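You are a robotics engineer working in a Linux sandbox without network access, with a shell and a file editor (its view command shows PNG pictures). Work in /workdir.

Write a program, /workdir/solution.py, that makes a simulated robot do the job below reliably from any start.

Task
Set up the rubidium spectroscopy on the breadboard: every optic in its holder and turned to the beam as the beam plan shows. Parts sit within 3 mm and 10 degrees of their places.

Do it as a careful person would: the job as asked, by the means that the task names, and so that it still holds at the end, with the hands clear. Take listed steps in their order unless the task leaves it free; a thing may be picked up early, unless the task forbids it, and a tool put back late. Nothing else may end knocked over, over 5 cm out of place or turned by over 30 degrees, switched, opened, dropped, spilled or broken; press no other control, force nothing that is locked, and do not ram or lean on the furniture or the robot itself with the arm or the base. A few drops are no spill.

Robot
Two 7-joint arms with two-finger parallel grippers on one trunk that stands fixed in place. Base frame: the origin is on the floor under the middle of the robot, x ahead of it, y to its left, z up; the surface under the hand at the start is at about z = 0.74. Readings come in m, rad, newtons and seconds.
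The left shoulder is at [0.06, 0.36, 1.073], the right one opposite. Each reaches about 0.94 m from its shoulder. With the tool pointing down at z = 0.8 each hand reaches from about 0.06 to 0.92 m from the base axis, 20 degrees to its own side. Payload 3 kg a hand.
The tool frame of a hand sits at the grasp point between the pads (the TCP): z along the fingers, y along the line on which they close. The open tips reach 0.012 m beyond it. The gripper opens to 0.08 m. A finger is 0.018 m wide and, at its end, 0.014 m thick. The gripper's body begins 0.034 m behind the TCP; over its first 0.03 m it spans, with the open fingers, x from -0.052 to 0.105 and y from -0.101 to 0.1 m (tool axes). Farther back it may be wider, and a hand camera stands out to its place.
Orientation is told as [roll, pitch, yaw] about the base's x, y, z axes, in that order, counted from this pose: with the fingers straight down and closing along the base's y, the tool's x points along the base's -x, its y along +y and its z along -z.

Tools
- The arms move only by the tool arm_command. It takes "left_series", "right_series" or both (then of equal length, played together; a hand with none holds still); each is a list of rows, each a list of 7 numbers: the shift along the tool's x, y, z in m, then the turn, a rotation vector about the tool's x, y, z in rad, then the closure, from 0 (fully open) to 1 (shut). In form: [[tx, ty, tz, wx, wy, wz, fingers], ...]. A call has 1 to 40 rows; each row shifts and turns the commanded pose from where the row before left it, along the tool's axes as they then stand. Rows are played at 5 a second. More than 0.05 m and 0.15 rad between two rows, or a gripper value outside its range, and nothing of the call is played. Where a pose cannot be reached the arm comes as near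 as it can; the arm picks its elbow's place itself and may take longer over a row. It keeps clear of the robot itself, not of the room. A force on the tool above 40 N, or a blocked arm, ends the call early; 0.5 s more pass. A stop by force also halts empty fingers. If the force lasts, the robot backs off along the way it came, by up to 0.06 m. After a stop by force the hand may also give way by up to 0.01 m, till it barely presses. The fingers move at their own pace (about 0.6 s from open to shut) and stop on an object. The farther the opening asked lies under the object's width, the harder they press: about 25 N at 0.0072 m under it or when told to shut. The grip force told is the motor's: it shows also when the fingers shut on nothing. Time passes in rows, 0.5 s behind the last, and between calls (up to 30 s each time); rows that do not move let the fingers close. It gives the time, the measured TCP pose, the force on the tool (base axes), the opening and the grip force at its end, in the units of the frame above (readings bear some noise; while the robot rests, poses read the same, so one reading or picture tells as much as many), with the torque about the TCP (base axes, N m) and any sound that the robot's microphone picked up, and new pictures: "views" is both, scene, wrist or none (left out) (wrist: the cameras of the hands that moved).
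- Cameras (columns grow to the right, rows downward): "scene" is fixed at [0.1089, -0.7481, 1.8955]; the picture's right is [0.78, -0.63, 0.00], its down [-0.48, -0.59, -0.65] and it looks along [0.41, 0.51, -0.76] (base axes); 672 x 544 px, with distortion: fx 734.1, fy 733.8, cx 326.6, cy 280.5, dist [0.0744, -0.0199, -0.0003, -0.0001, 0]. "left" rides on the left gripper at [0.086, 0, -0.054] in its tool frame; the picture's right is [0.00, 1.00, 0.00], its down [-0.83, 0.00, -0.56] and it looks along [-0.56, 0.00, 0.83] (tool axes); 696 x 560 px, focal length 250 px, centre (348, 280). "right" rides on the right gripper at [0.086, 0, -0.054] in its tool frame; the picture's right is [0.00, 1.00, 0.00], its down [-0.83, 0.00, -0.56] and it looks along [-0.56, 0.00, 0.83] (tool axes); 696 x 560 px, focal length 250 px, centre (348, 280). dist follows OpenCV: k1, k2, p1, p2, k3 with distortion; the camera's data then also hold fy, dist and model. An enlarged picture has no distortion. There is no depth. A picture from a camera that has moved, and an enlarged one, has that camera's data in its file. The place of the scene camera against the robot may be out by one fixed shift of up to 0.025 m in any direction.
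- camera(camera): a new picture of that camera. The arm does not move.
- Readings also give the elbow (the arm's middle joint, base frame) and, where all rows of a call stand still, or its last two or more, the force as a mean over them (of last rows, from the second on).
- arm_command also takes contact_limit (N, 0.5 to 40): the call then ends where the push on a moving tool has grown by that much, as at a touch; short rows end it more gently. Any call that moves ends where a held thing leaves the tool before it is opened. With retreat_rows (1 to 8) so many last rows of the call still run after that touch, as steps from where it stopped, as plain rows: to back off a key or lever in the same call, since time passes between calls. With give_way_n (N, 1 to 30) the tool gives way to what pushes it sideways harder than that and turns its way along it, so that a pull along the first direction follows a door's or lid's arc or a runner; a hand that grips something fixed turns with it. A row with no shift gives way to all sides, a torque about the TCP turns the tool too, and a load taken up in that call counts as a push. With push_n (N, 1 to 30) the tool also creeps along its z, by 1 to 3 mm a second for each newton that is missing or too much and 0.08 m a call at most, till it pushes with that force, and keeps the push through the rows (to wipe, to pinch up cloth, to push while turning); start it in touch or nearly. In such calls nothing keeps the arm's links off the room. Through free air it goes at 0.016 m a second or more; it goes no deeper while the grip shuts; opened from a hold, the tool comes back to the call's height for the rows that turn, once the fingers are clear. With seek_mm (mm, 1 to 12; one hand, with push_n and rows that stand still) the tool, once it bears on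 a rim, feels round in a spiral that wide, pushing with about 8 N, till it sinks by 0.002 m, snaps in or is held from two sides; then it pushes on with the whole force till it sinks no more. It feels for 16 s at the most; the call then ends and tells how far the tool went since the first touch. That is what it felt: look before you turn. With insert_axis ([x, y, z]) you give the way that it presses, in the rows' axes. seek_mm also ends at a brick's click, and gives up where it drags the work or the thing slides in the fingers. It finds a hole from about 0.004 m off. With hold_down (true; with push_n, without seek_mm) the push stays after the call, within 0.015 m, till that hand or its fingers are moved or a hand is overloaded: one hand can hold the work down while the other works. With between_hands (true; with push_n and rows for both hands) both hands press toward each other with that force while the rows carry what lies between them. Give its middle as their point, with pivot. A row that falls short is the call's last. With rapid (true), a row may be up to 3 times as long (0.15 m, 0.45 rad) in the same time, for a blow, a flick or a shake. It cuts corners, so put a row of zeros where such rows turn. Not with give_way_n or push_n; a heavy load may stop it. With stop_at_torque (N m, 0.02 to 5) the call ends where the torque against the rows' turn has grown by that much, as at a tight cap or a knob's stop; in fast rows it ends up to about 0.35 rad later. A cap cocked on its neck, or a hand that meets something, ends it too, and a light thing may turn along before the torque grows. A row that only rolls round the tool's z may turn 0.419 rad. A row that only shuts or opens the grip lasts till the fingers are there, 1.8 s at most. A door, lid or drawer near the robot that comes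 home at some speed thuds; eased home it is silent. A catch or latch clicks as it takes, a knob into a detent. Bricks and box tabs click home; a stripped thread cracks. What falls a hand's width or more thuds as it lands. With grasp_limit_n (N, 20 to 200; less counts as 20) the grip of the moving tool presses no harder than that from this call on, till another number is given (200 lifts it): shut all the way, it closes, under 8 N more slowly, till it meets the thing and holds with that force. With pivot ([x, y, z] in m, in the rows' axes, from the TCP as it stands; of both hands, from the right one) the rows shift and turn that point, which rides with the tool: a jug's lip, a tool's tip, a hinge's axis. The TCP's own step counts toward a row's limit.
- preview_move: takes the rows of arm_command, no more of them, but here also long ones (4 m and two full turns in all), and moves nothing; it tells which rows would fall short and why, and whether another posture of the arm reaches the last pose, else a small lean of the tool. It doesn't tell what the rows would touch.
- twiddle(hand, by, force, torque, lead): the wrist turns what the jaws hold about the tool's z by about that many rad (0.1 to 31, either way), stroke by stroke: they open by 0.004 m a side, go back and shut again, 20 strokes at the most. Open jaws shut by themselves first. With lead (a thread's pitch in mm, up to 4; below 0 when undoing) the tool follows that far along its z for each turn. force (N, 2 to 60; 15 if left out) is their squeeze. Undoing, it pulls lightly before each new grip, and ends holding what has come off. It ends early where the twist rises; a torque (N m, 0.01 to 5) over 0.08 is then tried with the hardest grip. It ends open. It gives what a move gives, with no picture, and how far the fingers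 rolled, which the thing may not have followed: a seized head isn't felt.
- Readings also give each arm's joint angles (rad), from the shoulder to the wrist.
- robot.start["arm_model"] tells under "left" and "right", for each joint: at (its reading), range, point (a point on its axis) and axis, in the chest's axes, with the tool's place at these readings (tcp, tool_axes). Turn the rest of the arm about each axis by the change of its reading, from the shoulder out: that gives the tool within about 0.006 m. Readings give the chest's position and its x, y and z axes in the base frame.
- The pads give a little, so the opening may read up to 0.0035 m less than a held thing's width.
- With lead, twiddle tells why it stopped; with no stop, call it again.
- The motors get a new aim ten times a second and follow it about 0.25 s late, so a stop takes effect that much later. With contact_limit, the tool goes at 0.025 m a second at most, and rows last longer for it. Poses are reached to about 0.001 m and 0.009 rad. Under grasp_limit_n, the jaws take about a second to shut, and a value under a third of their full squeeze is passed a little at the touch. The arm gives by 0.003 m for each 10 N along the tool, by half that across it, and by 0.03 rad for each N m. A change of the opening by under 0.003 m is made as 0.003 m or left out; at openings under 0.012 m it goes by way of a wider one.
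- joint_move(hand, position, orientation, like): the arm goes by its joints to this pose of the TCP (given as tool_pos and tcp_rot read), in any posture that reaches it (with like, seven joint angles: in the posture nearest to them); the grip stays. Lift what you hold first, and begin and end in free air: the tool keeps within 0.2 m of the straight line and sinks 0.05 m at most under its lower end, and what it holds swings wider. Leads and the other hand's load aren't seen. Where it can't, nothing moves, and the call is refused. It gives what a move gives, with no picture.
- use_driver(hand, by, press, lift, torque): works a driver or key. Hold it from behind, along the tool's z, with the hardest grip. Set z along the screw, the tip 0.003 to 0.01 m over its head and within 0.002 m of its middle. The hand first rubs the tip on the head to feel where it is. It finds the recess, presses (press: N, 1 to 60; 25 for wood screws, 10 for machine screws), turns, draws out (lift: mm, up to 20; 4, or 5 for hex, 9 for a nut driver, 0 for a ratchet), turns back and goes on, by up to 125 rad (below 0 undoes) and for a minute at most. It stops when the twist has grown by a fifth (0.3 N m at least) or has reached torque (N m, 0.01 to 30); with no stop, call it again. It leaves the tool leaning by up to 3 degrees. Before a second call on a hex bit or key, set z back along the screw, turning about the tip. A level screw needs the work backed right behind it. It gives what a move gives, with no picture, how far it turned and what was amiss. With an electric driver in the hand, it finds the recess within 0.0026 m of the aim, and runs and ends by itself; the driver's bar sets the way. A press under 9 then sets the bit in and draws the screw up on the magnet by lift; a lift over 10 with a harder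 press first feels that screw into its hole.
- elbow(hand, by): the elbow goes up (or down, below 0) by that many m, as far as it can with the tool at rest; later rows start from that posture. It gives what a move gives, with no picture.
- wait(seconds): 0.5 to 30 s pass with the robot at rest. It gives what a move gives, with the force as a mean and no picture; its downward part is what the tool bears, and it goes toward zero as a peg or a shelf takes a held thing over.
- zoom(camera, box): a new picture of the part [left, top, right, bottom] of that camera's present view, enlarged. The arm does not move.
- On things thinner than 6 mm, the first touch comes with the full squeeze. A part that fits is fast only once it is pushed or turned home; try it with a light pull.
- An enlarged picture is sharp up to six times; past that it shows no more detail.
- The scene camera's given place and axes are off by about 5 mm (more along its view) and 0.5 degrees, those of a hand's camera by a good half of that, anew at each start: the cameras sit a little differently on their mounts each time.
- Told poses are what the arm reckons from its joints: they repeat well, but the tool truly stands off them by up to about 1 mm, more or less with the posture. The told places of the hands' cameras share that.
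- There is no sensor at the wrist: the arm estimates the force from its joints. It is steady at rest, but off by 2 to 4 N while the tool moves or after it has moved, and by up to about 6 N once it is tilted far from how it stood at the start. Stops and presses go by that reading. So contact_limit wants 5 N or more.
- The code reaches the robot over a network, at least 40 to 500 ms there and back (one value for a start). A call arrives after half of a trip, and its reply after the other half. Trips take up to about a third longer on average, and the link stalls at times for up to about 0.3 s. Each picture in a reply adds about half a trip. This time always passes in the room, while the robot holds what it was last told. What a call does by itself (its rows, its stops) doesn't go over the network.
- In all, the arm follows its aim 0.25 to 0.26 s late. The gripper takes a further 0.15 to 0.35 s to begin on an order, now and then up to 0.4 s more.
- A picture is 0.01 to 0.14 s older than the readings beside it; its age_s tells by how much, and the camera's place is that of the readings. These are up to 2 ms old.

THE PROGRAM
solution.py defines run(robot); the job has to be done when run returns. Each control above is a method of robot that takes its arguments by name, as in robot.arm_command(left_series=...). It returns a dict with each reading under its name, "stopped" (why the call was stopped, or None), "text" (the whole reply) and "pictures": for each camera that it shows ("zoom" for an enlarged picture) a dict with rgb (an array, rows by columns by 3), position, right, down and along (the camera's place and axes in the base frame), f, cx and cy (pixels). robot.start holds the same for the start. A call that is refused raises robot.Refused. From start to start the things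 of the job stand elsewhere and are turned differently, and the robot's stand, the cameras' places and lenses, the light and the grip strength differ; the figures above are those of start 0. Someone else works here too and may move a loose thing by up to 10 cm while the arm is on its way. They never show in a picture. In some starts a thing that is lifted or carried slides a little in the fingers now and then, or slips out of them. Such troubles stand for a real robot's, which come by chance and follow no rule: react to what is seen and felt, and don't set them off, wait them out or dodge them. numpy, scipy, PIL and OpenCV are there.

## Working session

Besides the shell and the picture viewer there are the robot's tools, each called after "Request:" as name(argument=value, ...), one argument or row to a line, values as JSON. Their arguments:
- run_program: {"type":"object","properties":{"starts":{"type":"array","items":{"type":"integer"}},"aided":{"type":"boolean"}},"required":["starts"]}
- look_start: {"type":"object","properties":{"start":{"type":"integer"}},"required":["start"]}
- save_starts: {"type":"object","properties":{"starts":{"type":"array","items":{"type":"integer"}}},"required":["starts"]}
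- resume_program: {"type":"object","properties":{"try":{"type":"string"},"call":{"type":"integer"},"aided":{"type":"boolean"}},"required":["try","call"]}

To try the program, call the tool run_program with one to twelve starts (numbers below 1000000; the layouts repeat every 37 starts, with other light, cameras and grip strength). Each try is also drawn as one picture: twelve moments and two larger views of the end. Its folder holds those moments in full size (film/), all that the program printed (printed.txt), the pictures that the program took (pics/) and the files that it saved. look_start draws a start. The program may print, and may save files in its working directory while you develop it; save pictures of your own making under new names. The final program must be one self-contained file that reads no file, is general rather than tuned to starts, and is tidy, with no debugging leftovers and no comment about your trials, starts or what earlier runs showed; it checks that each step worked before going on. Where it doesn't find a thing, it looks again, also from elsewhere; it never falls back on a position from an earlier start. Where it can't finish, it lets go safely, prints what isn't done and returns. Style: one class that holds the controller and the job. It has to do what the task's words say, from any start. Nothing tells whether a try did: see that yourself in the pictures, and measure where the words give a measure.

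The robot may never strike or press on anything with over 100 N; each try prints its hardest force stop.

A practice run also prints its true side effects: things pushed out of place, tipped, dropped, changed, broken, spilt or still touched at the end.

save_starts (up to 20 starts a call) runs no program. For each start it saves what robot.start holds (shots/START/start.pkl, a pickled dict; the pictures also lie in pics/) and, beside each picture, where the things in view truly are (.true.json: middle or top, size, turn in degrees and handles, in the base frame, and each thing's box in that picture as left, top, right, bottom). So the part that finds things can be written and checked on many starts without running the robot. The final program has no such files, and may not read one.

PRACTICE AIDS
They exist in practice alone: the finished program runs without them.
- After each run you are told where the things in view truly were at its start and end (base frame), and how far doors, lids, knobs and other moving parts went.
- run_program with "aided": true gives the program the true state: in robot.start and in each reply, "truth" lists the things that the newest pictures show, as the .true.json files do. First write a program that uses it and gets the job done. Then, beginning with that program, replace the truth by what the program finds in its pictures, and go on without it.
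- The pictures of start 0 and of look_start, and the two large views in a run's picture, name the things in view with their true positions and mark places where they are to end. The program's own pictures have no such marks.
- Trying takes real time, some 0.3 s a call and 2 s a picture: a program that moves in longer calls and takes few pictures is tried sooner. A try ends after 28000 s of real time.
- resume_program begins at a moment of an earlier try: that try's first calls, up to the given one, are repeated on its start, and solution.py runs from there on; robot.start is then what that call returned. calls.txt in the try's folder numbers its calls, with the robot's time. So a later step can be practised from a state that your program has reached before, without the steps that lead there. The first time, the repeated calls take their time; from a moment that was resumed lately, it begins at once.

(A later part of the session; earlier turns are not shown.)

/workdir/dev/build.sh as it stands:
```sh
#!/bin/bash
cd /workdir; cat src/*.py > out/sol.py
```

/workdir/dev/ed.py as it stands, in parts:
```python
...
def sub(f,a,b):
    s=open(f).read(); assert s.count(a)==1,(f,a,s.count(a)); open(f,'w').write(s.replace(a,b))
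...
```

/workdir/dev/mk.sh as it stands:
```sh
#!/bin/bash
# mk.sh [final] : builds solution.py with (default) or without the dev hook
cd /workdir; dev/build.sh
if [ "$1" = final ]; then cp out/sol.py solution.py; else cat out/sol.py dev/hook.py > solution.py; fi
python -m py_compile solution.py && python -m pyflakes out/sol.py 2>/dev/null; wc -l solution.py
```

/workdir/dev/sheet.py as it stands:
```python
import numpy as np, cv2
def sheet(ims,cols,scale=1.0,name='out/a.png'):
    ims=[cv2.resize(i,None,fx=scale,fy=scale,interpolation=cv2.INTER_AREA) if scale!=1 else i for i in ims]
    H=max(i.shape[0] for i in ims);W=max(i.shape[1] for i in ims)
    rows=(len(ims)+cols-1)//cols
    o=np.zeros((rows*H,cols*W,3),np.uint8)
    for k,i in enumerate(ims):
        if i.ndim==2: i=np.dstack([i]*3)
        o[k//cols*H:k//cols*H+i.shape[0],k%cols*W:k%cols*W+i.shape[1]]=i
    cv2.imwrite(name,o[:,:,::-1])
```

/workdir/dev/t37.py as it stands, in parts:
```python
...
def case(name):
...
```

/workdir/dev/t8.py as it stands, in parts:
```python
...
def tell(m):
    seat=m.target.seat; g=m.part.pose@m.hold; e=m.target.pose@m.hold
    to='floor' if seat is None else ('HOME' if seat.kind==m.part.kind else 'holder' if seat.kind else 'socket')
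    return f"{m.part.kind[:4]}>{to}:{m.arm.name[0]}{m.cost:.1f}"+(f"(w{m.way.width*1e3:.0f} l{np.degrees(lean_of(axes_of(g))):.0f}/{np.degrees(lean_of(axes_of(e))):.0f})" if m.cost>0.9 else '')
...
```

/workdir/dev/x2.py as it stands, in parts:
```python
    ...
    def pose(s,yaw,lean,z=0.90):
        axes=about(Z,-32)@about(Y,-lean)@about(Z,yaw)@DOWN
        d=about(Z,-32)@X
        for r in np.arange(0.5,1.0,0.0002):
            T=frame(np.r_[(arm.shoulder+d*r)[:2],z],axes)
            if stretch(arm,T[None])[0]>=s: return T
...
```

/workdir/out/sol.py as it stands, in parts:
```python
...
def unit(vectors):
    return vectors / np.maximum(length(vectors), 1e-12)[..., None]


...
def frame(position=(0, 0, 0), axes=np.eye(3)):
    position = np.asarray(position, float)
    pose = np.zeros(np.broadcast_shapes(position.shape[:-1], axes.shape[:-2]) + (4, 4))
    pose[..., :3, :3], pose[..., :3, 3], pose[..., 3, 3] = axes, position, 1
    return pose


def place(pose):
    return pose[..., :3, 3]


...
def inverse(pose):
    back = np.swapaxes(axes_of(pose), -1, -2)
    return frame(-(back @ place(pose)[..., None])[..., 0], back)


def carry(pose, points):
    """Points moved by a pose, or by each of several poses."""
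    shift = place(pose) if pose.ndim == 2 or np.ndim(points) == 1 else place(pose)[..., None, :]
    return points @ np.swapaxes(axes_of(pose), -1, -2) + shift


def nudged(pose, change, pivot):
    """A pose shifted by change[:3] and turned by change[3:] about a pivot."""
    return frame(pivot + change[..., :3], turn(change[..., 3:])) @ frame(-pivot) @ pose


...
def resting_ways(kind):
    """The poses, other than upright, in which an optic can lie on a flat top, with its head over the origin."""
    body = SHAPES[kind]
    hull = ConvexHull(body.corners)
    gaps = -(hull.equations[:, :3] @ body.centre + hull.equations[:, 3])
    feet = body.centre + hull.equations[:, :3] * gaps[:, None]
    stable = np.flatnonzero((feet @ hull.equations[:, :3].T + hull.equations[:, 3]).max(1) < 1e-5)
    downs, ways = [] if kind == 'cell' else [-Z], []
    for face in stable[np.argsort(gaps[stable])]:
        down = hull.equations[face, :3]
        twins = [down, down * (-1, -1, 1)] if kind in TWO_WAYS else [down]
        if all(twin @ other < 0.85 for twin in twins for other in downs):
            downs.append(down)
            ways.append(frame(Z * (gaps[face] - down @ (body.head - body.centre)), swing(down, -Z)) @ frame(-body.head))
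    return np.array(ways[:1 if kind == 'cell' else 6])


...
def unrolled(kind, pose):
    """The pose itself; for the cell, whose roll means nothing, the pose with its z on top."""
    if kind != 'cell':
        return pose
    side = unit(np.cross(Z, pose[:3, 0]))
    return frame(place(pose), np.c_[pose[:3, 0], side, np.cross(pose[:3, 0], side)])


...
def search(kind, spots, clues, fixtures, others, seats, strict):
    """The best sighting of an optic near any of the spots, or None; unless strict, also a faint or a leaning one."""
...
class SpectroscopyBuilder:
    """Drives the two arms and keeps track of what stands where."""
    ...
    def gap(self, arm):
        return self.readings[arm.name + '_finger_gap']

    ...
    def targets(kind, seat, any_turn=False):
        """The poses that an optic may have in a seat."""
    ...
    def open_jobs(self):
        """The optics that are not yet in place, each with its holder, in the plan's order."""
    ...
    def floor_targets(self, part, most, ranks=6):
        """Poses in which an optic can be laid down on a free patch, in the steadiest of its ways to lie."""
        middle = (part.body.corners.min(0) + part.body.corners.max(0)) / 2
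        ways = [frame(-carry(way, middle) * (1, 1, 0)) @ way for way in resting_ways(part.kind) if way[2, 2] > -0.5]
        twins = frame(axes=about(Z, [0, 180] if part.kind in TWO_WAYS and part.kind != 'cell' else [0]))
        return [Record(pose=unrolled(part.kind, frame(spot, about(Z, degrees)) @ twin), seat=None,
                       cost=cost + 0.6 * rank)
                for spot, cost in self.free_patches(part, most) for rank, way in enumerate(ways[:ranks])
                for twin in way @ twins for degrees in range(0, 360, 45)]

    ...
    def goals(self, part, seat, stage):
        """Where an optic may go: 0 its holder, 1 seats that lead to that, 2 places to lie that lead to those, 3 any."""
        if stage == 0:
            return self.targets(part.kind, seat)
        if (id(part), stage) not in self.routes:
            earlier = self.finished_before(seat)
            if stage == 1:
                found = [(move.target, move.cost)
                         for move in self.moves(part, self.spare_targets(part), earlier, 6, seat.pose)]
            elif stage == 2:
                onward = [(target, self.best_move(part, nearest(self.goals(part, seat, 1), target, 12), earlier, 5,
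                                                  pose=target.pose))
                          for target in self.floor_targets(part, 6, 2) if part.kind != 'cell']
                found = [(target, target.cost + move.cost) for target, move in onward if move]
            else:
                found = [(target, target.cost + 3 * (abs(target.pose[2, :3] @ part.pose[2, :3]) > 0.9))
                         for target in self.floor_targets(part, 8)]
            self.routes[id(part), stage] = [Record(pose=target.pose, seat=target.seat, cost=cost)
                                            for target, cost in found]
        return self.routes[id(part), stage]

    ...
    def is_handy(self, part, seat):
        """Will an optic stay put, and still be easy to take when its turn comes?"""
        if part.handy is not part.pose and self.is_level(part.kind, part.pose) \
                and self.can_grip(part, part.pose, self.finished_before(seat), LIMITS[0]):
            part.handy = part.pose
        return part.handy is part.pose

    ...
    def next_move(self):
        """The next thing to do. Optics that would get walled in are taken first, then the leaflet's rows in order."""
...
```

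```bash
cd /workdir && python3 - <<'E'
import glob,re,numpy as np
rows=[]
for f in sorted(glob.glob('runs/02[0-2]_*/log.txt')):
    mv=None;first=False
    for l in open(f):
        m=re.search(r'MOVE (.*)>(\w+) (\w+) c\S+ w(\d+) g\d+ lean(\d+)/(\d+)',l)
        if m: mv=m.groups(); first=True
        m=re.match(r'\[(\d+) .*load s(\S+) d \((.*?)\) \((.*?)\) gap(\S+) ERR\((.*?)\) y(\S+) t(\d+)/(\S+)',l)
        if m:
            d=np.array(m[3].split(),float); r=np.array(m[4].split(),float); e=np.array(m[6].split(),float)
            dt=abs(float(m[8])-float(m[9])) if mv[0]!='cell' else 0
            rows.append((f[5:-8],int(m[1]),mv,float(m[2]),d,r,e,dt,first,m[8],m[9])); first=False
print(len(rows),sum(r[8] for r in rows))
for r in rows:
    if r[8] and (np.linalg.norm(r[4])>2.5 or np.linalg.norm(r[5])>4 or r[7]>4 or np.linalg.norm(r[6][:2])>3.5):
        print(r[0],r[1],r[2][0][:8],'w'+r[2][3],r[2][4]+'/'+r[2][5],'s',r[3],'d',r[4],'r',r[5],'err',r[6],f't{r[9]}/{r[10]}')
E
```

```text
1495 508
020_start16 457 filter w10 6/15 s 0.37 d [-5.3  0.3  0.9] r [ -0.3 -16.9  -0. ] err [0.6 0.8 0.4] t17/17
020_start16 543 lens w38 26/60 s 0.61 d [0.2 0.8 0.4] r [-2.   3.1  3.7] err [ 0.   1.  -0.1] t5/4
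020_start19 439 blue wav w38 0/0 s 0.61 d [-0.6  0.   0.7] r [ 4.8  0.3 -0.1] err [ 0.4  0.4 -0.2] t5/5
020_start20 87 dump w23 0/0 s 0.44 d [-3.1  0.1  0.2] r [ 4.8  5.5 -0.2] err [-2.7 -0.2 -0.1] t7/2
020_start21 288 dump w23 0/0 s 0.61 d [-0.5 -0.   0.6] r [4.9 0.4 0. ] err [-0.3 -0.5  0.5] t5/5
021_start37 176 mirror w38 0/0 s 0.52 d [-2.6 -0.2  5.3] r [-0.  -1.5 -0.2] err [ 1.   0.7 -1.4] t1/1
021_start37 704 lens w38 46/45 s 0.62 d [-1.3 -0.1  0.5] r [ 3.4 -1.8 -3.2] err [ 0.7 -2.3  0.4] t5/5
021_start41 43 cube w34 0/0 s 0.56 d [-0.6  0.1  3.6] r [0.2 0.3 0.3] err [ 1.1 -0.3  1. ] t0/0
021_start41 660 mirror w18 36/7 s 0.55 d [-0.3  0.2  0. ] r [0.3 0.5 0.3] err [  3.7 -38.    0.6] t89/90
021_start41 709 mirror w18 32/60 s 0.5 d [-1.   0.2 -0.3] r [ 0.7  0.3 -0.2] err [  1.4   4.  -37.3] t0/179
021_start41 831 mirror w18 29/60 s 0.41 d [-1.2  0.1 -0.2] r [0.1 0.6 0.1] err [  1.    1.2 -37.8] t1/180
021_start44 113 filter w36 30/60 s 0.55 d [2.5 0.5 3.8] r [ 0.1 -4.9  0.2] err [1.7 0.6 0.6] t5/2
021_start44 251 dump w23 6/7 s 0.51 d [-1.2  0.  -0.4] r [-0.  -0.4  0.2] err [-0.8  0.4 -0.8] t84/79
021_start46 151 collimat w30 0/0 s 0.53 d [-1.   0.5 20.4] r [-1.   0.5  0.4] err [-0.5  1.9 -0.2] t1/1
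021_start46 453 photodio w32 15/15 s 0.57 d [-4.5  0.2 17.4] r [ 0.6 -0.5  0.2] err [0.1 1.9 1.3] t1/1
021_start46 874 dump w28 35/45 s 0.59 d [-1.4  0.5 -0.3] r [0.4 1.5 0.4] err [-0.5  4.   1.6] t1/6
022_start40 149 lens w12 15/15 s 0.62 d [-0.7  0.3 -0.3] r [ -0.4 -14.    0.5] err [-1.7 -4.8 -0.5] t14/1
022_start42 307 iris w38 15/15 s 0.55 d [1.5 0.3 0.8] r [-0.5 -0.5  0.1] err [-1.8  3.6  2. ] t1/0
022_start43 44 lens w38 30/60 s 0.61 d [1.3 0.7 0.6] r [ 2.5  0.9 -3.6] err [-2.4  0.2  0.3] t5/4
022_start47 221 mirror w38 0/0 s 0.55 d [-1.   0.  16.4] r [ 0.  -0.6 -0.2] err [ 0.3  0.1 -0.5] t0/1
022_start47 521 dump w28 27/60 s 0.53 d [-0.6  0.1 -0.1] r [ 0.  -0.2  0.4] err [ 5.3 -3.4  0.1] t0/7
022_start47 614 mirror w38 0/0 s 0.64 d [-0.2  0.2 11.3] r [-0.3  0.1  0.1] err [-0.5  1.2 -0. ] t0/0
022_start78 517 filter w36 15/15 s 0.52 d [0.4 0.1 0.4] r [ 0.2  4.1 -0.6] err [0.4 0.3 0.6] t92/92
022_start78 586 filter w36 29/60 s 0.49 d [-1.2  0.1  6. ] r [-0.1  8.2  0.1] err [ 6.4 -1.2 -3.1] t8/0
```

```bash
cd /workdir/dev && cat replay.py | head -60; ls *.py | tr '\n' ' '; grep -l "measure_load" *.py
```

```text
"""replay(run, until): runs the current program against a recorded try; stops at call `until` (or at the first mismatch)."""
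import sys,pickle,os,time; sys.path[:0]=['/workdir/out','/workdir/dev']
os.system('cd /workdir; dev/build.sh; cat out/sol.py dev/hook.py > out/solh.py')
import solh
from solh import *
from solh import _Dev as Dev,_Rec as Rec,_v as vv_
from sheet import sheet
def calls(run):
    with open(f'/workdir/runs/{run}/calls.pkl','rb') as f:
        while True:
            try: yield pickle.load(f)
            except EOFError: return
def decode(r):
    if isinstance(r,dict): r={**r,'pictures':{k:{**p,'rgb':cv2.imdecode(p['rgb'],1)} for k,p in r['pictures'].items()}}
    return r
class Done(BaseException): pass
class Tape:
    class Refused(Exception): pass
    def __init__(s,run,until): s.it=calls(run); s.start=decode(next(s.it)[2]); s.n=0; s.until=until
    def __getattr__(s,name):
        def call(**kw):
            if s.n>=s.until: raise Done('until')
            s.n+=1; nm,k,r=next(s.it)
            if nm!=name: raise Done(f'mismatch at {s.n}: {name} vs {nm}')
            if isinstance(r,str): raise s.Refused(r)
            return decode(r)
        return call
def recorded(run):
    import importlib.util as u
    sp=u.spec_from_file_location('rec',f'/workdir/runs/{run}/solution.py'); m=u.module_from_spec(sp); sp.loader.exec_module(m); return m
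def replay(run,until,cls=None):
    b=(cls or Dev)(Rec(Tape(run,until),False))
    try: b.run()
    except Done as e: print('DONE',e)
    return b
def dr(v,b,P,im,k=1,col=(0,255,0),off=(0,0)):
    pts,ac,rim=outline(b,carry(inverse(P),place(v.pose)),1500); px,d=project(v,carry(P,pts))
    for p in px[d>0.02]: cv2.circle(im,tuple(np.round(((p-off+.5)*k-.5)*16).astype(int)),10,col,-1,cv2.LINE_AA,4)
def rgb_of(v): return np.clip(np.exp(v.log)-14,0,255).astype(np.uint8).copy()
base.py cal.py call.py drops.py e1.py ed.py fit.py forces.py geo.py gt.py gt2.py hook.py m1.py m2.py m3.py m4.py m5.py m6.py m7.py m8.py m9.py models.py off.py pic.py replay.py res_hook.py sheet.py show.py st.py t1.py t10.py t11.py t11b.py t12.py t13.py t14.py t15.py t16.py t17.py t18.py t19.py t2.py t20.py t21.py t22.py t23.py t24.py t25.py t26.py t27.py t28.py t29.py t3.py t30.py t31.py t32.py t33.py t34.py t35.py t36.py t37.py t38.py t39.py t4.py t40.py t5.py t6.py t7.py t8.py t9.py tl.py x.py x1.py x2.py hook.py
t34.py
```

```bash
cd /workdir/dev && cat t34.py; cat ed.py; cat two.sh; cat t37.py; cat t28.py; cat t40.py
```

```text
# re-measure loads of an aided run with the present code: t34.py RUN
from st import *
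import sys
run=sys.argv[1]; M=recorded(run); out=[]
class K(M._Dev):
    def say(s,*a): pass
    def measure_load(s,arm,view,seat=None):
        if s.__dict__.get('fresh'):
            s.fresh=False; old=arm.hold; SpectroscopyBuilder.measure_load(s,arm,view,seat); new=arm.hold; arm.hold=old
            r=super().measure_load(arm,view,seat)
            if length(place(new)-place(arm.hold))>0.0007 or length(place(new)-place(old))>0.003: print(s.robot.n,arm.load.kind,'prior',s.err(arm.load.kind,view.tool@old),'was',s.err(arm.load.kind,view.tool@arm.hold),'now',s.err(arm.load.kind,view.tool@new),flush=True)
            return r
        return super().measure_load(arm,view,seat)
    def grip(s,m): s.fresh=True; return super().grip(m)
    load_guesses=SpectroscopyBuilder.load_guesses
replay(run,int(sys.argv[2]),K)
c,d,e,f,g,h=['/workdir/'+x for x in ('src/c_vision.py','src/d_grasp.py','src/e_job.py','src/f_steps.py','src/g_steps.py','dev/hook.py')]
a_,b_='/workdir/src/a_geometry.py','/workdir/src/b_models.py'
def sub(f,a,b):
    s=open(f).read(); assert s.count(a)==1,(f,a,s.count(a)); open(f,'w').write(s.replace(a,b))
def between(f,a,b,new):
    s=open(f).read(); assert s.count(a)==1,(a,s.count(a)); i=s.index(a); j=s.index(b,i+1) if b else len(s); open(f,'w').write(s[:i]+new+s[j:])
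#!/bin/bash
# two.sh script args... : splits the args over two cores
export OMP_NUM_THREADS=1 OPENBLAS_NUM_THREADS=1; cd /workdir/dev; s=$1; shift; A=(); B=(); i=0
for x in "$@"; do if (( i++ % 2 )); then B+=("$x"); else A+=("$x"); fi; done
python $s "${A[@]}" > /tmp/a.txt 2>&1 &
sleep 4; python $s "${B[@]}" > /tmp/b.txt 2>&1; wait; cat /tmp/a.txt /tmp/b.txt | grep -v "^DONE"
# stress: one part fallen near a card (c<seed>) or anywhere (a<seed>) or on the board (b<seed>), earlier optics already in place
from st import *
from t8 import tell
from t28 import play
import glob
RUNS=[d.split('/')[-1] for d in sorted(glob.glob('/workdir/runs/020*')+glob.glob('/workdir/runs/019*')+glob.glob('/workdir/runs/018_start1[45]'))]
def case(name):
    mode,seed=name[0],int(name[1:]); rng=np.random.default_rng(seed); b=state(RUNS[seed%len(RUNS)],0); b.say=lambda *a:None
    k=rng.integers(14); kind=PLAN[k][0]; body=SHAPES[kind]; ways=resting_ways(kind)
    new=lambda kind,P:Record(kind=kind,body=SHAPES[kind],pose=P,moved=0,handy=None,stuck=None)
    b.parts=[] if mode in 'cg' else [new(s.kind,s.pose.copy()) for s in b.holders[:k]]
    plates=[t for t in b.fixtures() if t.body is not CARD]; cards=[t for t in b.furniture if t.body is CARD]
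    C0,C1=relief(cards,-0.009,0.0),relief(cards,0.012,0.0); O=relief(b.parts,-0.002,0.0)
    for _ in range(30000):
        xy=carry(b.board.pose,np.array({'b':[rng.uniform(-.12,.12),rng.uniform(-.21,.21),0],'a':[rng.uniform(-.19,.22),rng.uniform(-.5,.5),0],'c':[rng.uniform(.13,.21),rng.uniform(-.45,.45),0],'g':[rng.uniform(.15,.22),rng.uniform(-.55,.55),0]}[mode]))
        if mode=='g' and not any(q[0]>-0.01 and 0.21<abs(q[1])<0.24 for q in (carry(inverse(t.pose),xy) for t in cards)): continue
        xy[2]=top_under(plates,xy[None],True)[0]
        way=ways[min(rng.geometric(0.5)-1,len(ways)-1)]
        P=unrolled(kind,frame(xy,about(Z,rng.uniform(0,360)))@way)
        pts=carry(P,body.skin[:,:3]); tops=top_under(plates,pts)
        if (pts[:,2]-tops).min()>-0.0005 and above(C0,pts).min()>0 and above(O,pts).min()>0 and np.ptp(top_under(plates,pts,True))<0.001 and (mode!='c' or above(C1,pts).min()<0):
            b.parts.append(new(kind,P)); return b
if __name__=='__main__':
  for a in sys.argv[1:]:
    b=case(a)
    if not b: print(a,'none'); continue
    p=b.parts[-1]; t0=time.time(); at=(place(inverse(b.board.pose)@p.pose@frame(p.body.head))*1e3).round(); o=play(b,16)
    print(a,'STUCK' if b.open_jobs() else 'ok',p.kind,at,'bx%.2f'%b.board.pose[0,3],' '.join(o),f't{time.time()-t0:.0f}',flush=True)
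# stress: one part standing (cell lying) far behind the board. t28.py seed...
from st import *
from t8 import tell
import sys
RUNS=['014_start3','013_start4','016_start5','014_start8','016_start11','016_start14','016_start15']
KINDS=[k for k,*_ in PLAN]
def case(seed):
    rng=np.random.default_rng(seed); b=state(RUNS[seed%7],0); b.say=lambda *a:None
    kind='cell' if seed%2 else KINDS[rng.integers(14)]; body=SHAPES[kind]
    while True:
        p=carry(b.board.pose,np.array([rng.uniform(.14,.187),rng.uniform(-.35,.35),0])); p[2]=0.74+0.0125*(kind=='cell')
        P=frame(p,about(Z,rng.uniform(0,360))); pts=carry(P,body.skin[:,:3])
        d=min(length(carry(P,body.centre)-a.shoulder) for a in b.arms)
        if 0.87<d<0.935 and above(relief(b.fixtures(),-0.001,0.0),pts).min()>0: break
    b.parts=[Record(kind=kind,body=body,pose=P,moved=0,handy=None,stuck=None)]; b.d=d
    return b
def play(b,n=7):
    o=[]
    for k in range(n):
        m=SpectroscopyBuilder.next_move(b)
        if not m: break
        o.append(tell(m) if m.way else 'DRAG %s%s l%.0f'%(m.part.kind[:4],(1e3*m.shift[:2]).round(),57.3*lean_of(m.tool))); m.way or b.trails.append((m.part.kind,np.linspace(0,1,8)[:,None]*m.shift+carry(m.part.pose,m.part.body.centre))); m.part.pose=unrolled(m.part.kind,m.target.pose) if m.way else frame(m.shift)@m.part.pose; m.part.moved+=1
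    return o
if __name__=='__main__':
  for a in sys.argv[1:]:
    t0=time.time()
    if ':' in a:
        run,n=a.split(':'); b=state(run,int(n)); o=play(b,40); print(a,'STUCK '+str([p.kind for p,_ in b.open_jobs()]) if b.open_jobs() else 'ok',len(o),' '.join(o),f't{time.time()-t0:.0f}',flush=True); continue
    b=case(int(a)); p=b.parts[0]; at=place(p.pose).copy(); yaw=np.degrees(np.arctan2(p.pose[1,0],p.pose[0,0]))%180; o=play(b)
    print(a,'STUCK' if b.open_jobs() else 'ok',p.kind,vv_(at[:2]),f'y{yaw:.0f} d{b.d:.3f}',' '.join(o),f't{time.time()-t0:.0f}',flush=True)
# plan from a state until the first lying part is seated. t40.py RUN:n ...
from st import *
from t8 import tell
for a in sys.argv[1:]:
    run,n=a.split(':'); b=state(run,int(n)); b.say=lambda *a:None; t0=time.time(); o=[]
    odd=[p for p in b.parts if p.kind!='cell' and p.pose[2,2]<.99]
    for k in range(12):
        m=SpectroscopyBuilder.next_move(b)
        if not m: break
        o.append(tell(m)+(vv_(place(inverse(b.board.pose)@m.target.pose)[:2]) if m.target.seat is None else '') if m.way else 'DRAG %s%s'%(m.part.kind[:4],(1e3*m.shift[:2]).round()))
        m.way or b.trails.append((m.part.kind,np.linspace(0,1,8)[:,None]*m.shift+carry(m.part.pose,m.part.body.centre)))
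        m.part.pose=unrolled(m.part.kind,m.target.pose) if m.way else frame(m.shift)@m.part.pose; m.part.moved+=1
        if all(p.pose[2,2]>.99 for p in odd): break
    print(a,'ok' if all(p.pose[2,2]>.99 for p in odd) else 'STUCK',' '.join(o),f't{time.time()-t0:.0f}',flush=True)
```

```bash
cd /workdir/dev && cat > /tmp/p.py <<'E'
from ed import *
sub(c,"if all(twin @ other < 0.85 for","if all(twin @ other < 0.97 for")
sub(c,"ways[:1 if kind == 'cell' else 6]","ways[:1 if kind == 'cell' else 7]")
sub(f,"if way[2, 2] > -0.5]","if way[2, 2] > -0.2]")
sub(f,'''                          for target in self.floor_targets(part, 6, 2) if part.kind != 'cell']
                found = [(target, target.cost + move.cost) for target, move in onward if move]
            else:
                found = [(target, target.cost + 3 * (abs(target.pose[2, :3] @ part.pose[2, :3]) > 0.9))
                         for target in self.floor_targets(part, 8)]
''','''                          for target in self.floor_targets(part, 6, max(2, part.moved)) if part.kind != 'cell']
                found = [(target, target.cost + move.cost + 0.5 * part.moved * lies_alike(target))
                         for target, move in onward if move]
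            else:
                found = [(target, target.cost + 3 * lies_alike(target)) for target in self.floor_targets(part, 8)]
''')
sub(f,'''        if stage == 0:
            return self.targets(part.kind, seat)
''','''        def lies_alike(target):
            return abs(target.pose[2, :3] @ part.pose[2, :3]) > 0.97

        if stage == 0:
            return self.targets(part.kind, seat)
''')
E
PYTHONPATH=.:$PYTHONPATH python /tmp/p.py && python t40.py 022_start47:186 022_start47:305 022_start47:47
```

```text
022_start47:186 ok dump>socket:l0.0 mirr>socket:l0.1 cube>floor:l6.5(w13 l15/15)(143.4 470.0) cube>socket:l2.8(w34 l30/60) t87
022_start47:305 ok cube>floor:l3.3(w34 l5/15)(60.0 446.6) cube>socket:l2.8(w34 l30/60) t34
022_start47:47 ok cube>floor:l5.4(w34 l1/0)(133.6 446.4) cube>socket:l2.8(w34 l30/60) t37
```

```bash
cd /workdir/dev && cat > t41.py <<'E'
# as t37, but things come to rest a little otherwise than planned. t41.py a12 b7 ...
from st import *
from t8 import tell
from t37 import case
def off(part,P,bias,rng,k=1):
    if part.kind!='cell' and P[2,2]>0.99: return nudged(P,np.r_[rng.normal(size=2)*0.0006,0,0,0,rng.normal()*0.02],place(P))
    head=carry(P,part.body.head); ax=unit(np.cross(Z,P[:3,2])) if part.kind!='cell' else 0*Z
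    return unrolled(part.kind,nudged(P,np.r_[rng.normal(size=2)*0.002*k,-0.0004,ax*bias+Z*rng.normal()*0.04*k],head))
for a in sys.argv[1:]:
    b=case(a)
    if not b: print(a,'none'); continue
    rng=np.random.default_rng(int(a[1:])); bias=rng.uniform(-.05,.05)
    p=b.parts[-1]; t0=time.time(); at=(place(inverse(b.board.pose)@p.pose@frame(p.body.head))*1e3).round(); o=[]; tilt=np.degrees(np.arccos(p.pose[2,2]))
    p.pose=off(p,p.pose,bias,rng,0)
    for k in range(24):
        m=SpectroscopyBuilder.next_move(b)
        if not m: break
        q=m.part; q.moved+=1
        if m.way:
            o.append(tell(m)); q.pose=unrolled(q.kind,m.target.pose) if m.target.seat and m.target.seat.kind==q.kind else off(q,unrolled(q.kind,m.target.pose),bias,rng)
        else:
            o.append('DRAG %s%s'%(q.kind[:4],(1e3*m.shift[:2]).round())); b.trails.append((q.kind,np.linspace(0,1,8)[:,None]*m.shift+carry(q.pose,q.body.centre))); q.pose=off(q,frame(m.shift*.95+Z*0.0004)@q.pose,0,rng)
        if p.kind!='cell' and p.pose[2,2]>.99 and b.is_handy(p,[s for s in b.holders if s.kind==p.kind][0]): break
    ok=not b.open_jobs() or (p.kind!='cell' and p.pose[2,2]>.99)
    print(a,'ok' if ok else 'STUCK',p.kind,at,'t%.0f%+.0f bx%.2f'%(tilt,bias*57,b.board.pose[0,3]),' '.join(o),f't{time.time()-t0:.0f}',flush=True)
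E
cd /workdir && dev/mk.sh && cp out/sol.py out/v023.py && cd dev && export OMP_NUM_THREADS=1 OPENBLAS_NUM_THREADS=1 && (nohup nice python t41.py $(for i in $(seq 1000 1059); do echo a$i b$i; done) > /tmp/s1.txt 2>&1 &) ; sleep 100; cat /tmp/s1.txt
```

```text
2178 solution.py
a1000 ok mirror [-107.   29.   19.] t90+0 bx0.54 mirr>HOME:l3.9(w18 l31/60) t3
b1000 ok mirror [38.  7. 14.] t90+0 bx0.54 DRAG mirr[ 21. -77.] mirr>floor:r2.6(w38 l15/15) mirr>HOME:r1.1(w38 l30/60) t38
a1001 ok lens [-171. -142.    6.] t77+1 bx0.53 lens>HOME:l1.9(w12 l18/60) t1
```

```bash
(sleep 300; top -b -n 1 | head -15 > /tmp/top.txt) > /dev/null 2>&1 &
```

```text
(no output)
```

Request:
run_program(
  starts=[49,50,51,52,53,54,55,56],
  aided=true,
)

```text
start 49: the program ran to its end; ended at 684 s after 392 calls; force stops 0; side effects: none; picture: runs/023_start49/film.png
truly, at the start (base frame, m): rubidium vapour cell middle [0.655, -0.127, 0.765], turned 177.0 degrees; blue waveplate middle [0.529, 0.395, 0.789], turned 111.0 degrees; mirror mount middle [0.48, 0.25, 0.77], turned -147.0 degrees; orange photodiode middle [0.481, 0.479, 0.785], turned 41.0 degrees; white iris middle [0.432, 0.198, 0.791], turned -9.0 degrees; mirror mount middle [0.409, 0.515, 0.778], turned -38.0 degrees; purple filter holder middle [0.676, 0.093, 0.777], turned 28.0 degrees; splitter cube middle [0.672, 0.489, 0.773], turned -179.0 degrees; green lens holder middle [0.363, -0.211, 0.778], turned 177.0 degrees; mirror mount middle [0.592, -0.073, 0.791], turned -67.0 degrees; red beam collimator middle [0.393, 0.083, 0.776], turned -47.0 degrees; yellow waveplate middle [0.476, -0.128, 0.791], turned -79.0 degrees; mirror mount middle [0.522, -0.377, 0.751], turned 168.0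 degrees; beam dump middle [0.632, -0.353, 0.774], turned 6.0 degrees; post stand middle [0.525, -0.262, 0.755], turned -90.0 degrees; post stand middle [0.525, 0.356, 0.755], turned -89.0 degrees
truly, at the end (base frame, m): rubidium vapour cell middle [0.534, 0.052, 0.816], turned 90.0 degrees; blue waveplate middle [0.535, 0.185, 0.797], turned 180.0 degrees; mirror mount middle [0.636, 0.251, 0.797], turned -45.0 degrees; orange photodiode middle [0.457, -0.044, 0.804], turned -180.0 degrees; white iris middle [0.63, 0.175, 0.797], turned 0.0 degrees; mirror mount middle [0.529, 0.251, 0.797], turned 45.0 degrees; purple filter holder middle [0.535, -0.07, 0.796], turned -179.0 degrees; splitter cube middle [0.535, 0.125, 0.792], turned -91.0 degrees; green lens holder middle [0.457, 0.04, 0.797], turned -180.0 degrees; mirror mount middle [0.535, -0.133, 0.797], turned -180.0 degrees; red beam collimator middle [0.63, 0.065, 0.795], turned 179.0 degrees; yellow waveplate middle [0.535, -0.02, 0.797], turned 0.0 degrees; mirror mount middle [0.451, 0.131, 0.797], turned 45.0 degrees; beam dump middle [0.592, 0.125, 0.793], turned -90.0 degrees
All optics are in place.
calls 392 pics 118 clock 684.4 real 1445 MB 433

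start 50: the program ran to its end; ended at 857 s after 451 calls; force stops 0; side effects: none; picture: runs/023_start50/film.png
truly, at the start (base frame, m): rubidium vapour cell middle [0.805, -0.067, 0.753], turned -133.0 degrees; blue waveplate middle [0.624, 0.538, 0.778], turned 7.0 degrees; mirror mount middle [0.621, 0.323, 0.791], turned 142.0 degrees; orange photodiode middle [0.499, 0.369, 0.785], turned 50.0 degrees; white iris middle [0.505, 0.074, 0.778], turned -147.0 degrees; mirror mount middle [0.779, 0.503, 0.789], turned -13.0 degrees; purple filter holder middle [0.582, 0.148, 0.79], turned -21.0 degrees; splitter cube middle [0.668, 0.205, 0.786], turned -73.0 degrees; green lens holder middle [0.523, -0.296, 0.778], turned -171.0 degrees; mirror mount middle [0.439, -0.209, 0.778], turned -89.0 degrees; red beam collimator middle [0.688, 0.078, 0.789], turned -173.0 degrees; yellow waveplate middle [0.604, 0.062, 0.791], turned -22.0 degrees; mirror mount middle [0.756, 0.117, 0.791], turned 12.0 degrees; beam dump middle [0.548, -0.173, 0.785], turned -136.0 degrees; post stand middle [0.6, -0.196, 0.755], turned -89.0 degrees; post stand middle [0.633, 0.441, 0.755], turned -92.0 degrees
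truly, at the end (base frame, m): rubidium vapour cell middle [0.635, 0.102, 0.816], turned -90.0 degrees; blue waveplate middle [0.635, 0.235, 0.797], turned -180.0 degrees; mirror mount middle [0.629, 0.301, 0.797], turned 45.0 degrees; orange photodiode middle [0.557, 0.006, 0.804], turned 180.0 degrees; white iris middle [0.73, 0.225, 0.797], turned 180.0 degrees; mirror mount middle [0.736, 0.301, 0.797], turned -45.0 degrees; purple filter holder middle [0.635, -0.02, 0.796], turned 177.0 degrees; splitter cube middle [0.635, 0.175, 0.792], turned -91.0 degrees; green lens holder middle [0.557, 0.09, 0.797], turned 180.0 degrees; mirror mount middle [0.551, 0.181, 0.797], turned 44.0 degrees; red beam collimator middle [0.73, 0.115, 0.795], turned 180.0 degrees; yellow waveplate middle [0.635, 0.03, 0.797], turned 0.0 degrees; mirror mount middle [0.635, -0.083, 0.797], turned -180.0 degrees; beam dump middle [0.692, 0.175, 0.793], turned -90.0 degrees
All optics are in place.
calls 451 pics 132 clock 856.4 real 1641 MB 431

start 51: the program ran to its end; ended at 1762 s after 801 calls; force stops 0; side effects: none; picture: runs/023_start51/film.png
truly, at the start (base frame, m): rubidium vapour cell middle [0.863, -0.032, 0.752], turned 79.0 degrees; blue waveplate middle [0.696, 0.247, 0.778], turned -147.0 degrees; mirror mount middle [0.847, 0.209, 0.778], turned 28.0 degrees; orange photodiode middle [0.743, 0.307, 0.796], turned -52.0 degrees; white iris middle [0.605, 0.44, 0.778], turned -94.0 degrees; mirror mount middle [0.539, 0.427, 0.778], turned -63.0 degrees; purple filter holder middle [0.665, 0.161, 0.79], turned -156.0 degrees; splitter cube middle [0.72, 0.454, 0.773], turned -161.0 degrees; green lens holder middle [0.774, -0.251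, 0.789], turned 8.0 degrees; mirror mount middle [0.759, -0.357, 0.789], turned -138.0 degrees; red beam collimator middle [0.759, -0.034, 0.789], turned 22.0 degrees; yellow waveplate middle [0.679, -0.427, 0.778], turned 90.0 degrees; mirror mount middle [0.532, -0.164, 0.765], turned 0.0 degrees; beam dump middle [0.841, -0.321, 0.774], turned -118.0 degrees; post stand middle [0.658, -0.291, 0.755], turned -95.0 degrees; post stand middle [0.657, 0.321, 0.755], turned -92.0 degrees
truly, at the end (base frame, m): rubidium vapour cell middle [0.686, 0.003, 0.816], turned -90.0 degrees; blue waveplate middle [0.685, 0.135, 0.797], turned 1.0 degrees; mirror mount middle [0.786, 0.201, 0.797], turned -45.0 degrees; orange photodiode middle [0.607, -0.094, 0.804], turned -180.0 degrees; white iris middle [0.78, 0.125, 0.797], turned -180.0 degrees; mirror mount middle [0.679, 0.201, 0.797], turned 45.0 degrees; purple filter holder middle [0.685, -0.12, 0.796], turned 179.0 degrees; splitter cube middle [0.685, 0.075, 0.792], turned -90.0 degrees; green lens holder middle [0.607, -0.01, 0.797], turned 0.0 degrees; mirror mount middle [0.685, -0.183, 0.797], turned 180.0 degrees; red beam collimator middle [0.78, 0.015, 0.795], turned 180.0 degrees; yellow waveplate middle [0.685, -0.07, 0.797], turned 0.0 degrees; mirror mount middle [0.602, 0.081, 0.797], turned 45.0 degrees; beam dump middle [0.742, 0.075, 0.793], turned -90.0 degrees
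All optics are in place.
calls 801 pics 235 clock 1761.8 real 3214 MB 433

start 52: the program ran to its end; ended at 1013 s after 538 calls; force stops 0; side effects: none; picture: runs/023_start52/film.png
truly, at the start (base frame, m): rubidium vapour cell middle [0.554, -0.277, 0.752], turned -79.0 degrees; blue waveplate middle [0.581, 0.176, 0.778], turned -97.0 degrees; mirror mount middle [0.672, 0.033, 0.791], turned -142.0 degrees; orange photodiode middle [0.66, 0.187, 0.798], turned -172.0 degrees; white iris middle [0.88, 0.215, 0.778], turned -166.0 degrees; mirror mount middle [0.581, 0.283, 0.778], turned -30.0 degrees; purple filter holder middle [0.622, 0.366, 0.788], turned 55.0 degrees; splitter cube middle [0.705, 0.128, 0.786], turned 119.0 degrees; green lens holder middle [0.797, 0.015, 0.791], turned 143.0 degrees; mirror mount middle [0.79, -0.277, 0.789], turned 131.0 degrees; red beam collimator middle [0.764, -0.169, 0.789], turned 153.0 degrees; yellow waveplate middle [0.918, -0.191, 0.778], turned -71.0 degrees; mirror mount middle [0.605, -0.408, 0.778], turned -127.0 degrees; beam dump middle [0.693, -0.135, 0.787], turned -137.0 degrees; post stand middle [0.712, 0.367, 0.755], turned -91.0 degrees; post stand middle [0.725, -0.312, 0.755], turned -90.0 degrees
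truly, at the end (base frame, m): rubidium vapour cell middle [0.734, 0.001, 0.816], turned 90.0 degrees; blue waveplate middle [0.735, 0.135, 0.797], turned -180.0 degrees; mirror mount middle [0.836, 0.2, 0.797], turned -45.0 degrees; orange photodiode middle [0.657, -0.094, 0.804], turned -179.0 degrees; white iris middle [0.83, 0.125, 0.797], turned 179.0 degrees; mirror mount middle [0.729, 0.201, 0.797], turned 46.0 degrees; purple filter holder middle [0.735, -0.12, 0.796], turned 1.0 degrees; splitter cube middle [0.735, 0.075, 0.792], turned 90.0 degrees; green lens holder middle [0.657, -0.01, 0.797], turned 0.0 degrees; mirror mount middle [0.651, 0.081, 0.797], turned 45.0 degrees; red beam collimator middle [0.83, 0.015, 0.795], turned -180.0 degrees; yellow waveplate middle [0.735, -0.07, 0.797], turned -1.0 degrees; mirror mount middle [0.735, -0.183, 0.797], turned 180.0 degrees; beam dump middle [0.792, 0.075, 0.793], turned -90.0 degrees
All optics are in place.
calls 538 pics 159 clock 1012.6 real 1982 MB 432

start 53: the program ran to its end; ended at 824 s after 389 calls; force stops 0; side effects: none; picture: runs/023_start53/film.png
truly, at the start (base frame, m): rubidium vapour cell middle [0.581, -0.373, 0.763], turned 6.0 degrees; blue waveplate middle [0.499, 0.06, 0.791], turned -1.0 degrees; mirror mount middle [0.488, 0.341, 0.778], turned -116.0 degrees; orange photodiode middle [0.601, 0.098, 0.798], turned -144.0 degrees; white iris middle [0.556, 0.018, 0.791], turned -140.0 degrees; mirror mount middle [0.36, 0.28, 0.789], turned 10.0 degrees; purple filter holder middle [0.428, 0.19, 0.788], turned 74.0 degrees; splitter cube middle [0.375, 0.136, 0.773], turned -35.0 degrees; green lens holder middle [0.387, -0.546,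 0.778], turned -177.0 degrees; mirror mount middle [0.357, -0.146, 0.778], turned -143.0 degrees; red beam collimator middle [0.613, -0.062, 0.789], turned 16.0 degrees; yellow waveplate middle [0.719, -0.241, 0.778], turned 67.0 degrees; mirror mount middle [0.447, -0.184, 0.791], turned -164.0 degrees; beam dump middle [0.55, -0.293, 0.787], turned -122.0 degrees; post stand middle [0.501, 0.222, 0.755], turned -89.0 degrees; post stand middle [0.523, -0.448, 0.755], turned -80.0 degrees
truly, at the end (base frame, m): rubidium vapour cell middle [0.536, -0.097, 0.816], turned -90.0 degrees; blue waveplate middle [0.535, 0.035, 0.797], turned 0.0 degrees; mirror mount middle [0.636, 0.101, 0.797], turned -45.0 degrees; orange photodiode middle [0.457, -0.194, 0.804], turned -180.0 degrees; white iris middle [0.63, 0.025, 0.797], turned -179.0 degrees; mirror mount middle [0.53, 0.101, 0.797], turned 44.0 degrees; purple filter holder middle [0.535, -0.22, 0.796], turned -179.0 degrees; splitter cube middle [0.535, -0.025, 0.792], turned 91.0 degrees; green lens holder middle [0.457, -0.11, 0.797], turned 0.0 degrees; mirror mount middle [0.451, -0.019, 0.797], turned 45.0 degrees; red beam collimator middle [0.63, -0.085, 0.795], turned 180.0 degrees; yellow waveplate middle [0.535, -0.17, 0.797], turned 0.0 degrees; mirror mount middle [0.535, -0.283, 0.797], turned -180.0 degrees; beam dump middle [0.592, -0.025, 0.793], turned -90.0 degrees; post stand middle [0.523, -0.448, 0.755], turned -80.0 degrees
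All optics are in place.
calls 389 pics 116 clock 823.5 real 1519 MB 433

start 54: the program ran to its end; ended at 1626 s after 820 calls; force stops 0; side effects: none; picture: runs/023_start54/film.png
truly, at the start (base frame, m): rubidium vapour cell middle [0.493, -0.205, 0.765], turned 53.0 degrees; blue waveplate middle [0.543, 0.244, 0.778], turned 140.0 degrees; mirror mount middle [0.626, 0.418, 0.778], turned -178.0 degrees; orange photodiode middle [0.705, 0.272, 0.785], turned -25.0 degrees; white iris middle [0.655, 0.014, 0.791], turned -177.0 degrees; mirror mount middle [0.467, 0.393, 0.789], turned 128.0 degrees; purple filter holder middle [0.553, 0.153, 0.79], turned 127.0 degrees; splitter cube middle [0.556, 0.088, 0.786], turned -9.0 degrees; green lens holder middle [0.711, -0.079, 0.747], turned 68.0 degrees; mirror mount middle [0.567, -0.057, 0.791], turned 161.0 degrees; red beam collimator middle [0.568, 0.019, 0.789], turned -72.0 degrees; yellow waveplate middle [0.502, -0.132, 0.791], turned 32.0 degrees; mirror mount middle [0.405, -0.132, 0.778], turned -145.0 degrees; beam dump middle [0.618, -0.422, 0.774], turned 39.0 degrees; post stand middle [0.525, -0.312, 0.755], turned -90.0 degrees; post stand middle [0.515, 0.345, 0.755], turned -89.0 degrees
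truly, at the end (base frame, m): rubidium vapour cell middle [0.536, 0.003, 0.816], turned 90.0 degrees; blue waveplate middle [0.535, 0.135, 0.797], turned -180.0 degrees; mirror mount middle [0.636, 0.201, 0.797], turned -46.0 degrees; orange photodiode middle [0.457, -0.094, 0.804], turned 179.0 degrees; white iris middle [0.63, 0.125, 0.797], turned 179.0 degrees; mirror mount middle [0.529, 0.201, 0.797], turned 45.0 degrees; purple filter holder middle [0.535, -0.12, 0.796], turned 0.0 degrees; splitter cube middle [0.535, 0.075, 0.792], turned -90.0 degrees; green lens holder middle [0.457, -0.01, 0.797], turned -180.0 degrees; mirror mount middle [0.535, -0.183, 0.797], turned 179.0 degrees; red beam collimator middle [0.63, 0.015, 0.795], turned 180.0 degrees; yellow waveplate middle [0.535, -0.07, 0.797], turned 179.0 degrees; mirror mount middle [0.451, 0.081, 0.797], turned 45.0 degrees; beam dump middle [0.592, 0.075, 0.793], turned -90.0 degrees
All optics are in place.
calls 820 pics 239 clock 1625.5 real 3328 MB 431

start 55: the program ran to its end; ended at 848 s after 474 calls; force stops 0; side effects: none; picture: runs/023_start55/film.png
truly, at the start (base frame, m): rubidium vapour cell middle [0.836, -0.122, 0.752], turned -159.0 degrees; blue waveplate middle [0.501, 0.446, 0.778], turned -177.0 degrees; mirror mount middle [0.726, 0.297, 0.791], turned -10.0 degrees; orange photodiode middle [0.608, 0.146, 0.798], turned 134.0 degrees; white iris middle [0.65, 0.228, 0.791], turned -53.0 degrees; mirror mount middle [0.866, 0.381, 0.778], turned -102.0 degrees; purple filter holder middle [0.821, 0.493, 0.777], turned 25.0 degrees; splitter cube middle [0.618, 0.438, 0.784], turned -105.0 degrees; green lens holder middle [0.602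, 0.027, 0.791], turned 176.0 degrees; mirror mount middle [0.516, -0.118, 0.778], turned 87.0 degrees; red beam collimator middle [0.813, -0.018, 0.789], turned 54.0 degrees; yellow waveplate middle [0.846, -0.294, 0.778], turned -96.0 degrees; mirror mount middle [0.763, 0.124, 0.791], turned -72.0 degrees; beam dump middle [0.745, 0.07, 0.787], turned 111.0 degrees; post stand middle [0.658, 0.457, 0.755], turned -82.0 degrees; post stand middle [0.705, -0.248, 0.755], turned -74.0 degrees
truly, at the end (base frame, m): rubidium vapour cell middle [0.685, 0.103, 0.816], turned -90.0 degrees; blue waveplate middle [0.685, 0.235, 0.797], turned 0.0 degrees; mirror mount middle [0.601, 0.181, 0.797], turned 45.0 degrees; orange photodiode middle [0.607, 0.006, 0.804], turned -179.0 degrees; white iris middle [0.78, 0.225, 0.797], turned -180.0 degrees; mirror mount middle [0.786, 0.301, 0.797], turned -46.0 degrees; purple filter holder middle [0.685, -0.02, 0.796], turned 0.0 degrees; splitter cube middle [0.685, 0.175, 0.792], turned -91.0 degrees; green lens holder middle [0.607, 0.09, 0.797], turned 0.0 degrees; mirror mount middle [0.685, -0.083, 0.797], turned 180.0 degrees; red beam collimator middle [0.78, 0.115, 0.795], turned 178.0 degrees; yellow waveplate middle [0.685, 0.03, 0.797], turned 2.0 degrees; mirror mount middle [0.679, 0.301, 0.797], turned 45.0 degrees; beam dump middle [0.742, 0.175, 0.793], turned -89.0 degrees
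All optics are in place.
calls 474 pics 137 clock 847.8 real 1699 MB 433

start 56: the program ran to its end; ended at 877 s after 449 calls; force stops 0; side effects: none; picture: runs/023_start56/film.png
truly, at the start (base frame, m): rubidium vapour cell middle [0.679, -0.116, 0.765], turned -81.0 degrees; blue waveplate middle [0.737, 0.296, 0.778], turned 104.0 degrees; mirror mount middle [0.63, -0.014, 0.791], turned -164.0 degrees; orange photodiode middle [0.516, 0.168, 0.798], turned -176.0 degrees; white iris middle [0.436, 0.103, 0.778], turned 123.0 degrees; mirror mount middle [0.575, 0.218, 0.791], turned 110.0 degrees; purple filter holder middle [0.419, 0.214, 0.777], turned 6.0 degrees; splitter cube middle [0.606, 0.148, 0.786], turned 57.0 degrees; green lens holder middle [0.616, -0.147, 0.791], turned 129.0 degrees; mirror mount middle [0.504, -0.146, 0.791], turned 67.0 degrees; red beam collimator middle [0.412, -0.418, 0.776], turned 28.0 degrees; yellow waveplate middle [0.468, -0.341, 0.789], turned -66.0 degrees; mirror mount middle [0.741, -0.332, 0.789], turned 36.0 degrees; beam dump middle [0.495, -0.202, 0.787], turned -102.0 degrees; post stand middle [0.606, -0.317, 0.755], turned -95.0 degrees; post stand middle [0.575, 0.332, 0.755], turned -90.0 degrees
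truly, at the end (base frame, m): rubidium vapour cell middle [0.586, 0.003, 0.816], turned 90.0 degrees; blue waveplate middle [0.585, 0.135, 0.797], turned -180.0 degrees; mirror mount middle [0.686, 0.201, 0.797], turned -45.0 degrees; orange photodiode middle [0.507, -0.094, 0.804], turned 180.0 degrees; white iris middle [0.68, 0.125, 0.797], turned 1.0 degrees; mirror mount middle [0.579, 0.201, 0.797], turned 45.0 degrees; purple filter holder middle [0.585, -0.12, 0.796], turned 0.0 degrees; splitter cube middle [0.585, 0.075, 0.792], turned -90.0 degrees; green lens holder middle [0.507, -0.01, 0.797], turned 0.0 degrees; mirror mount middle [0.501, 0.081, 0.797], turned 44.0 degrees; red beam collimator middle [0.68, 0.015, 0.795], turned -179.0 degrees; yellow waveplate middle [0.585, -0.07, 0.797], turned 0.0 degrees; mirror mount middle [0.585, -0.183, 0.797], turned 179.0 degrees; beam dump middle [0.642, 0.075, 0.793], turned -90.0 degrees
All optics are in place.
calls 449 pics 132 clock 876.9 real 1597 MB 432
```

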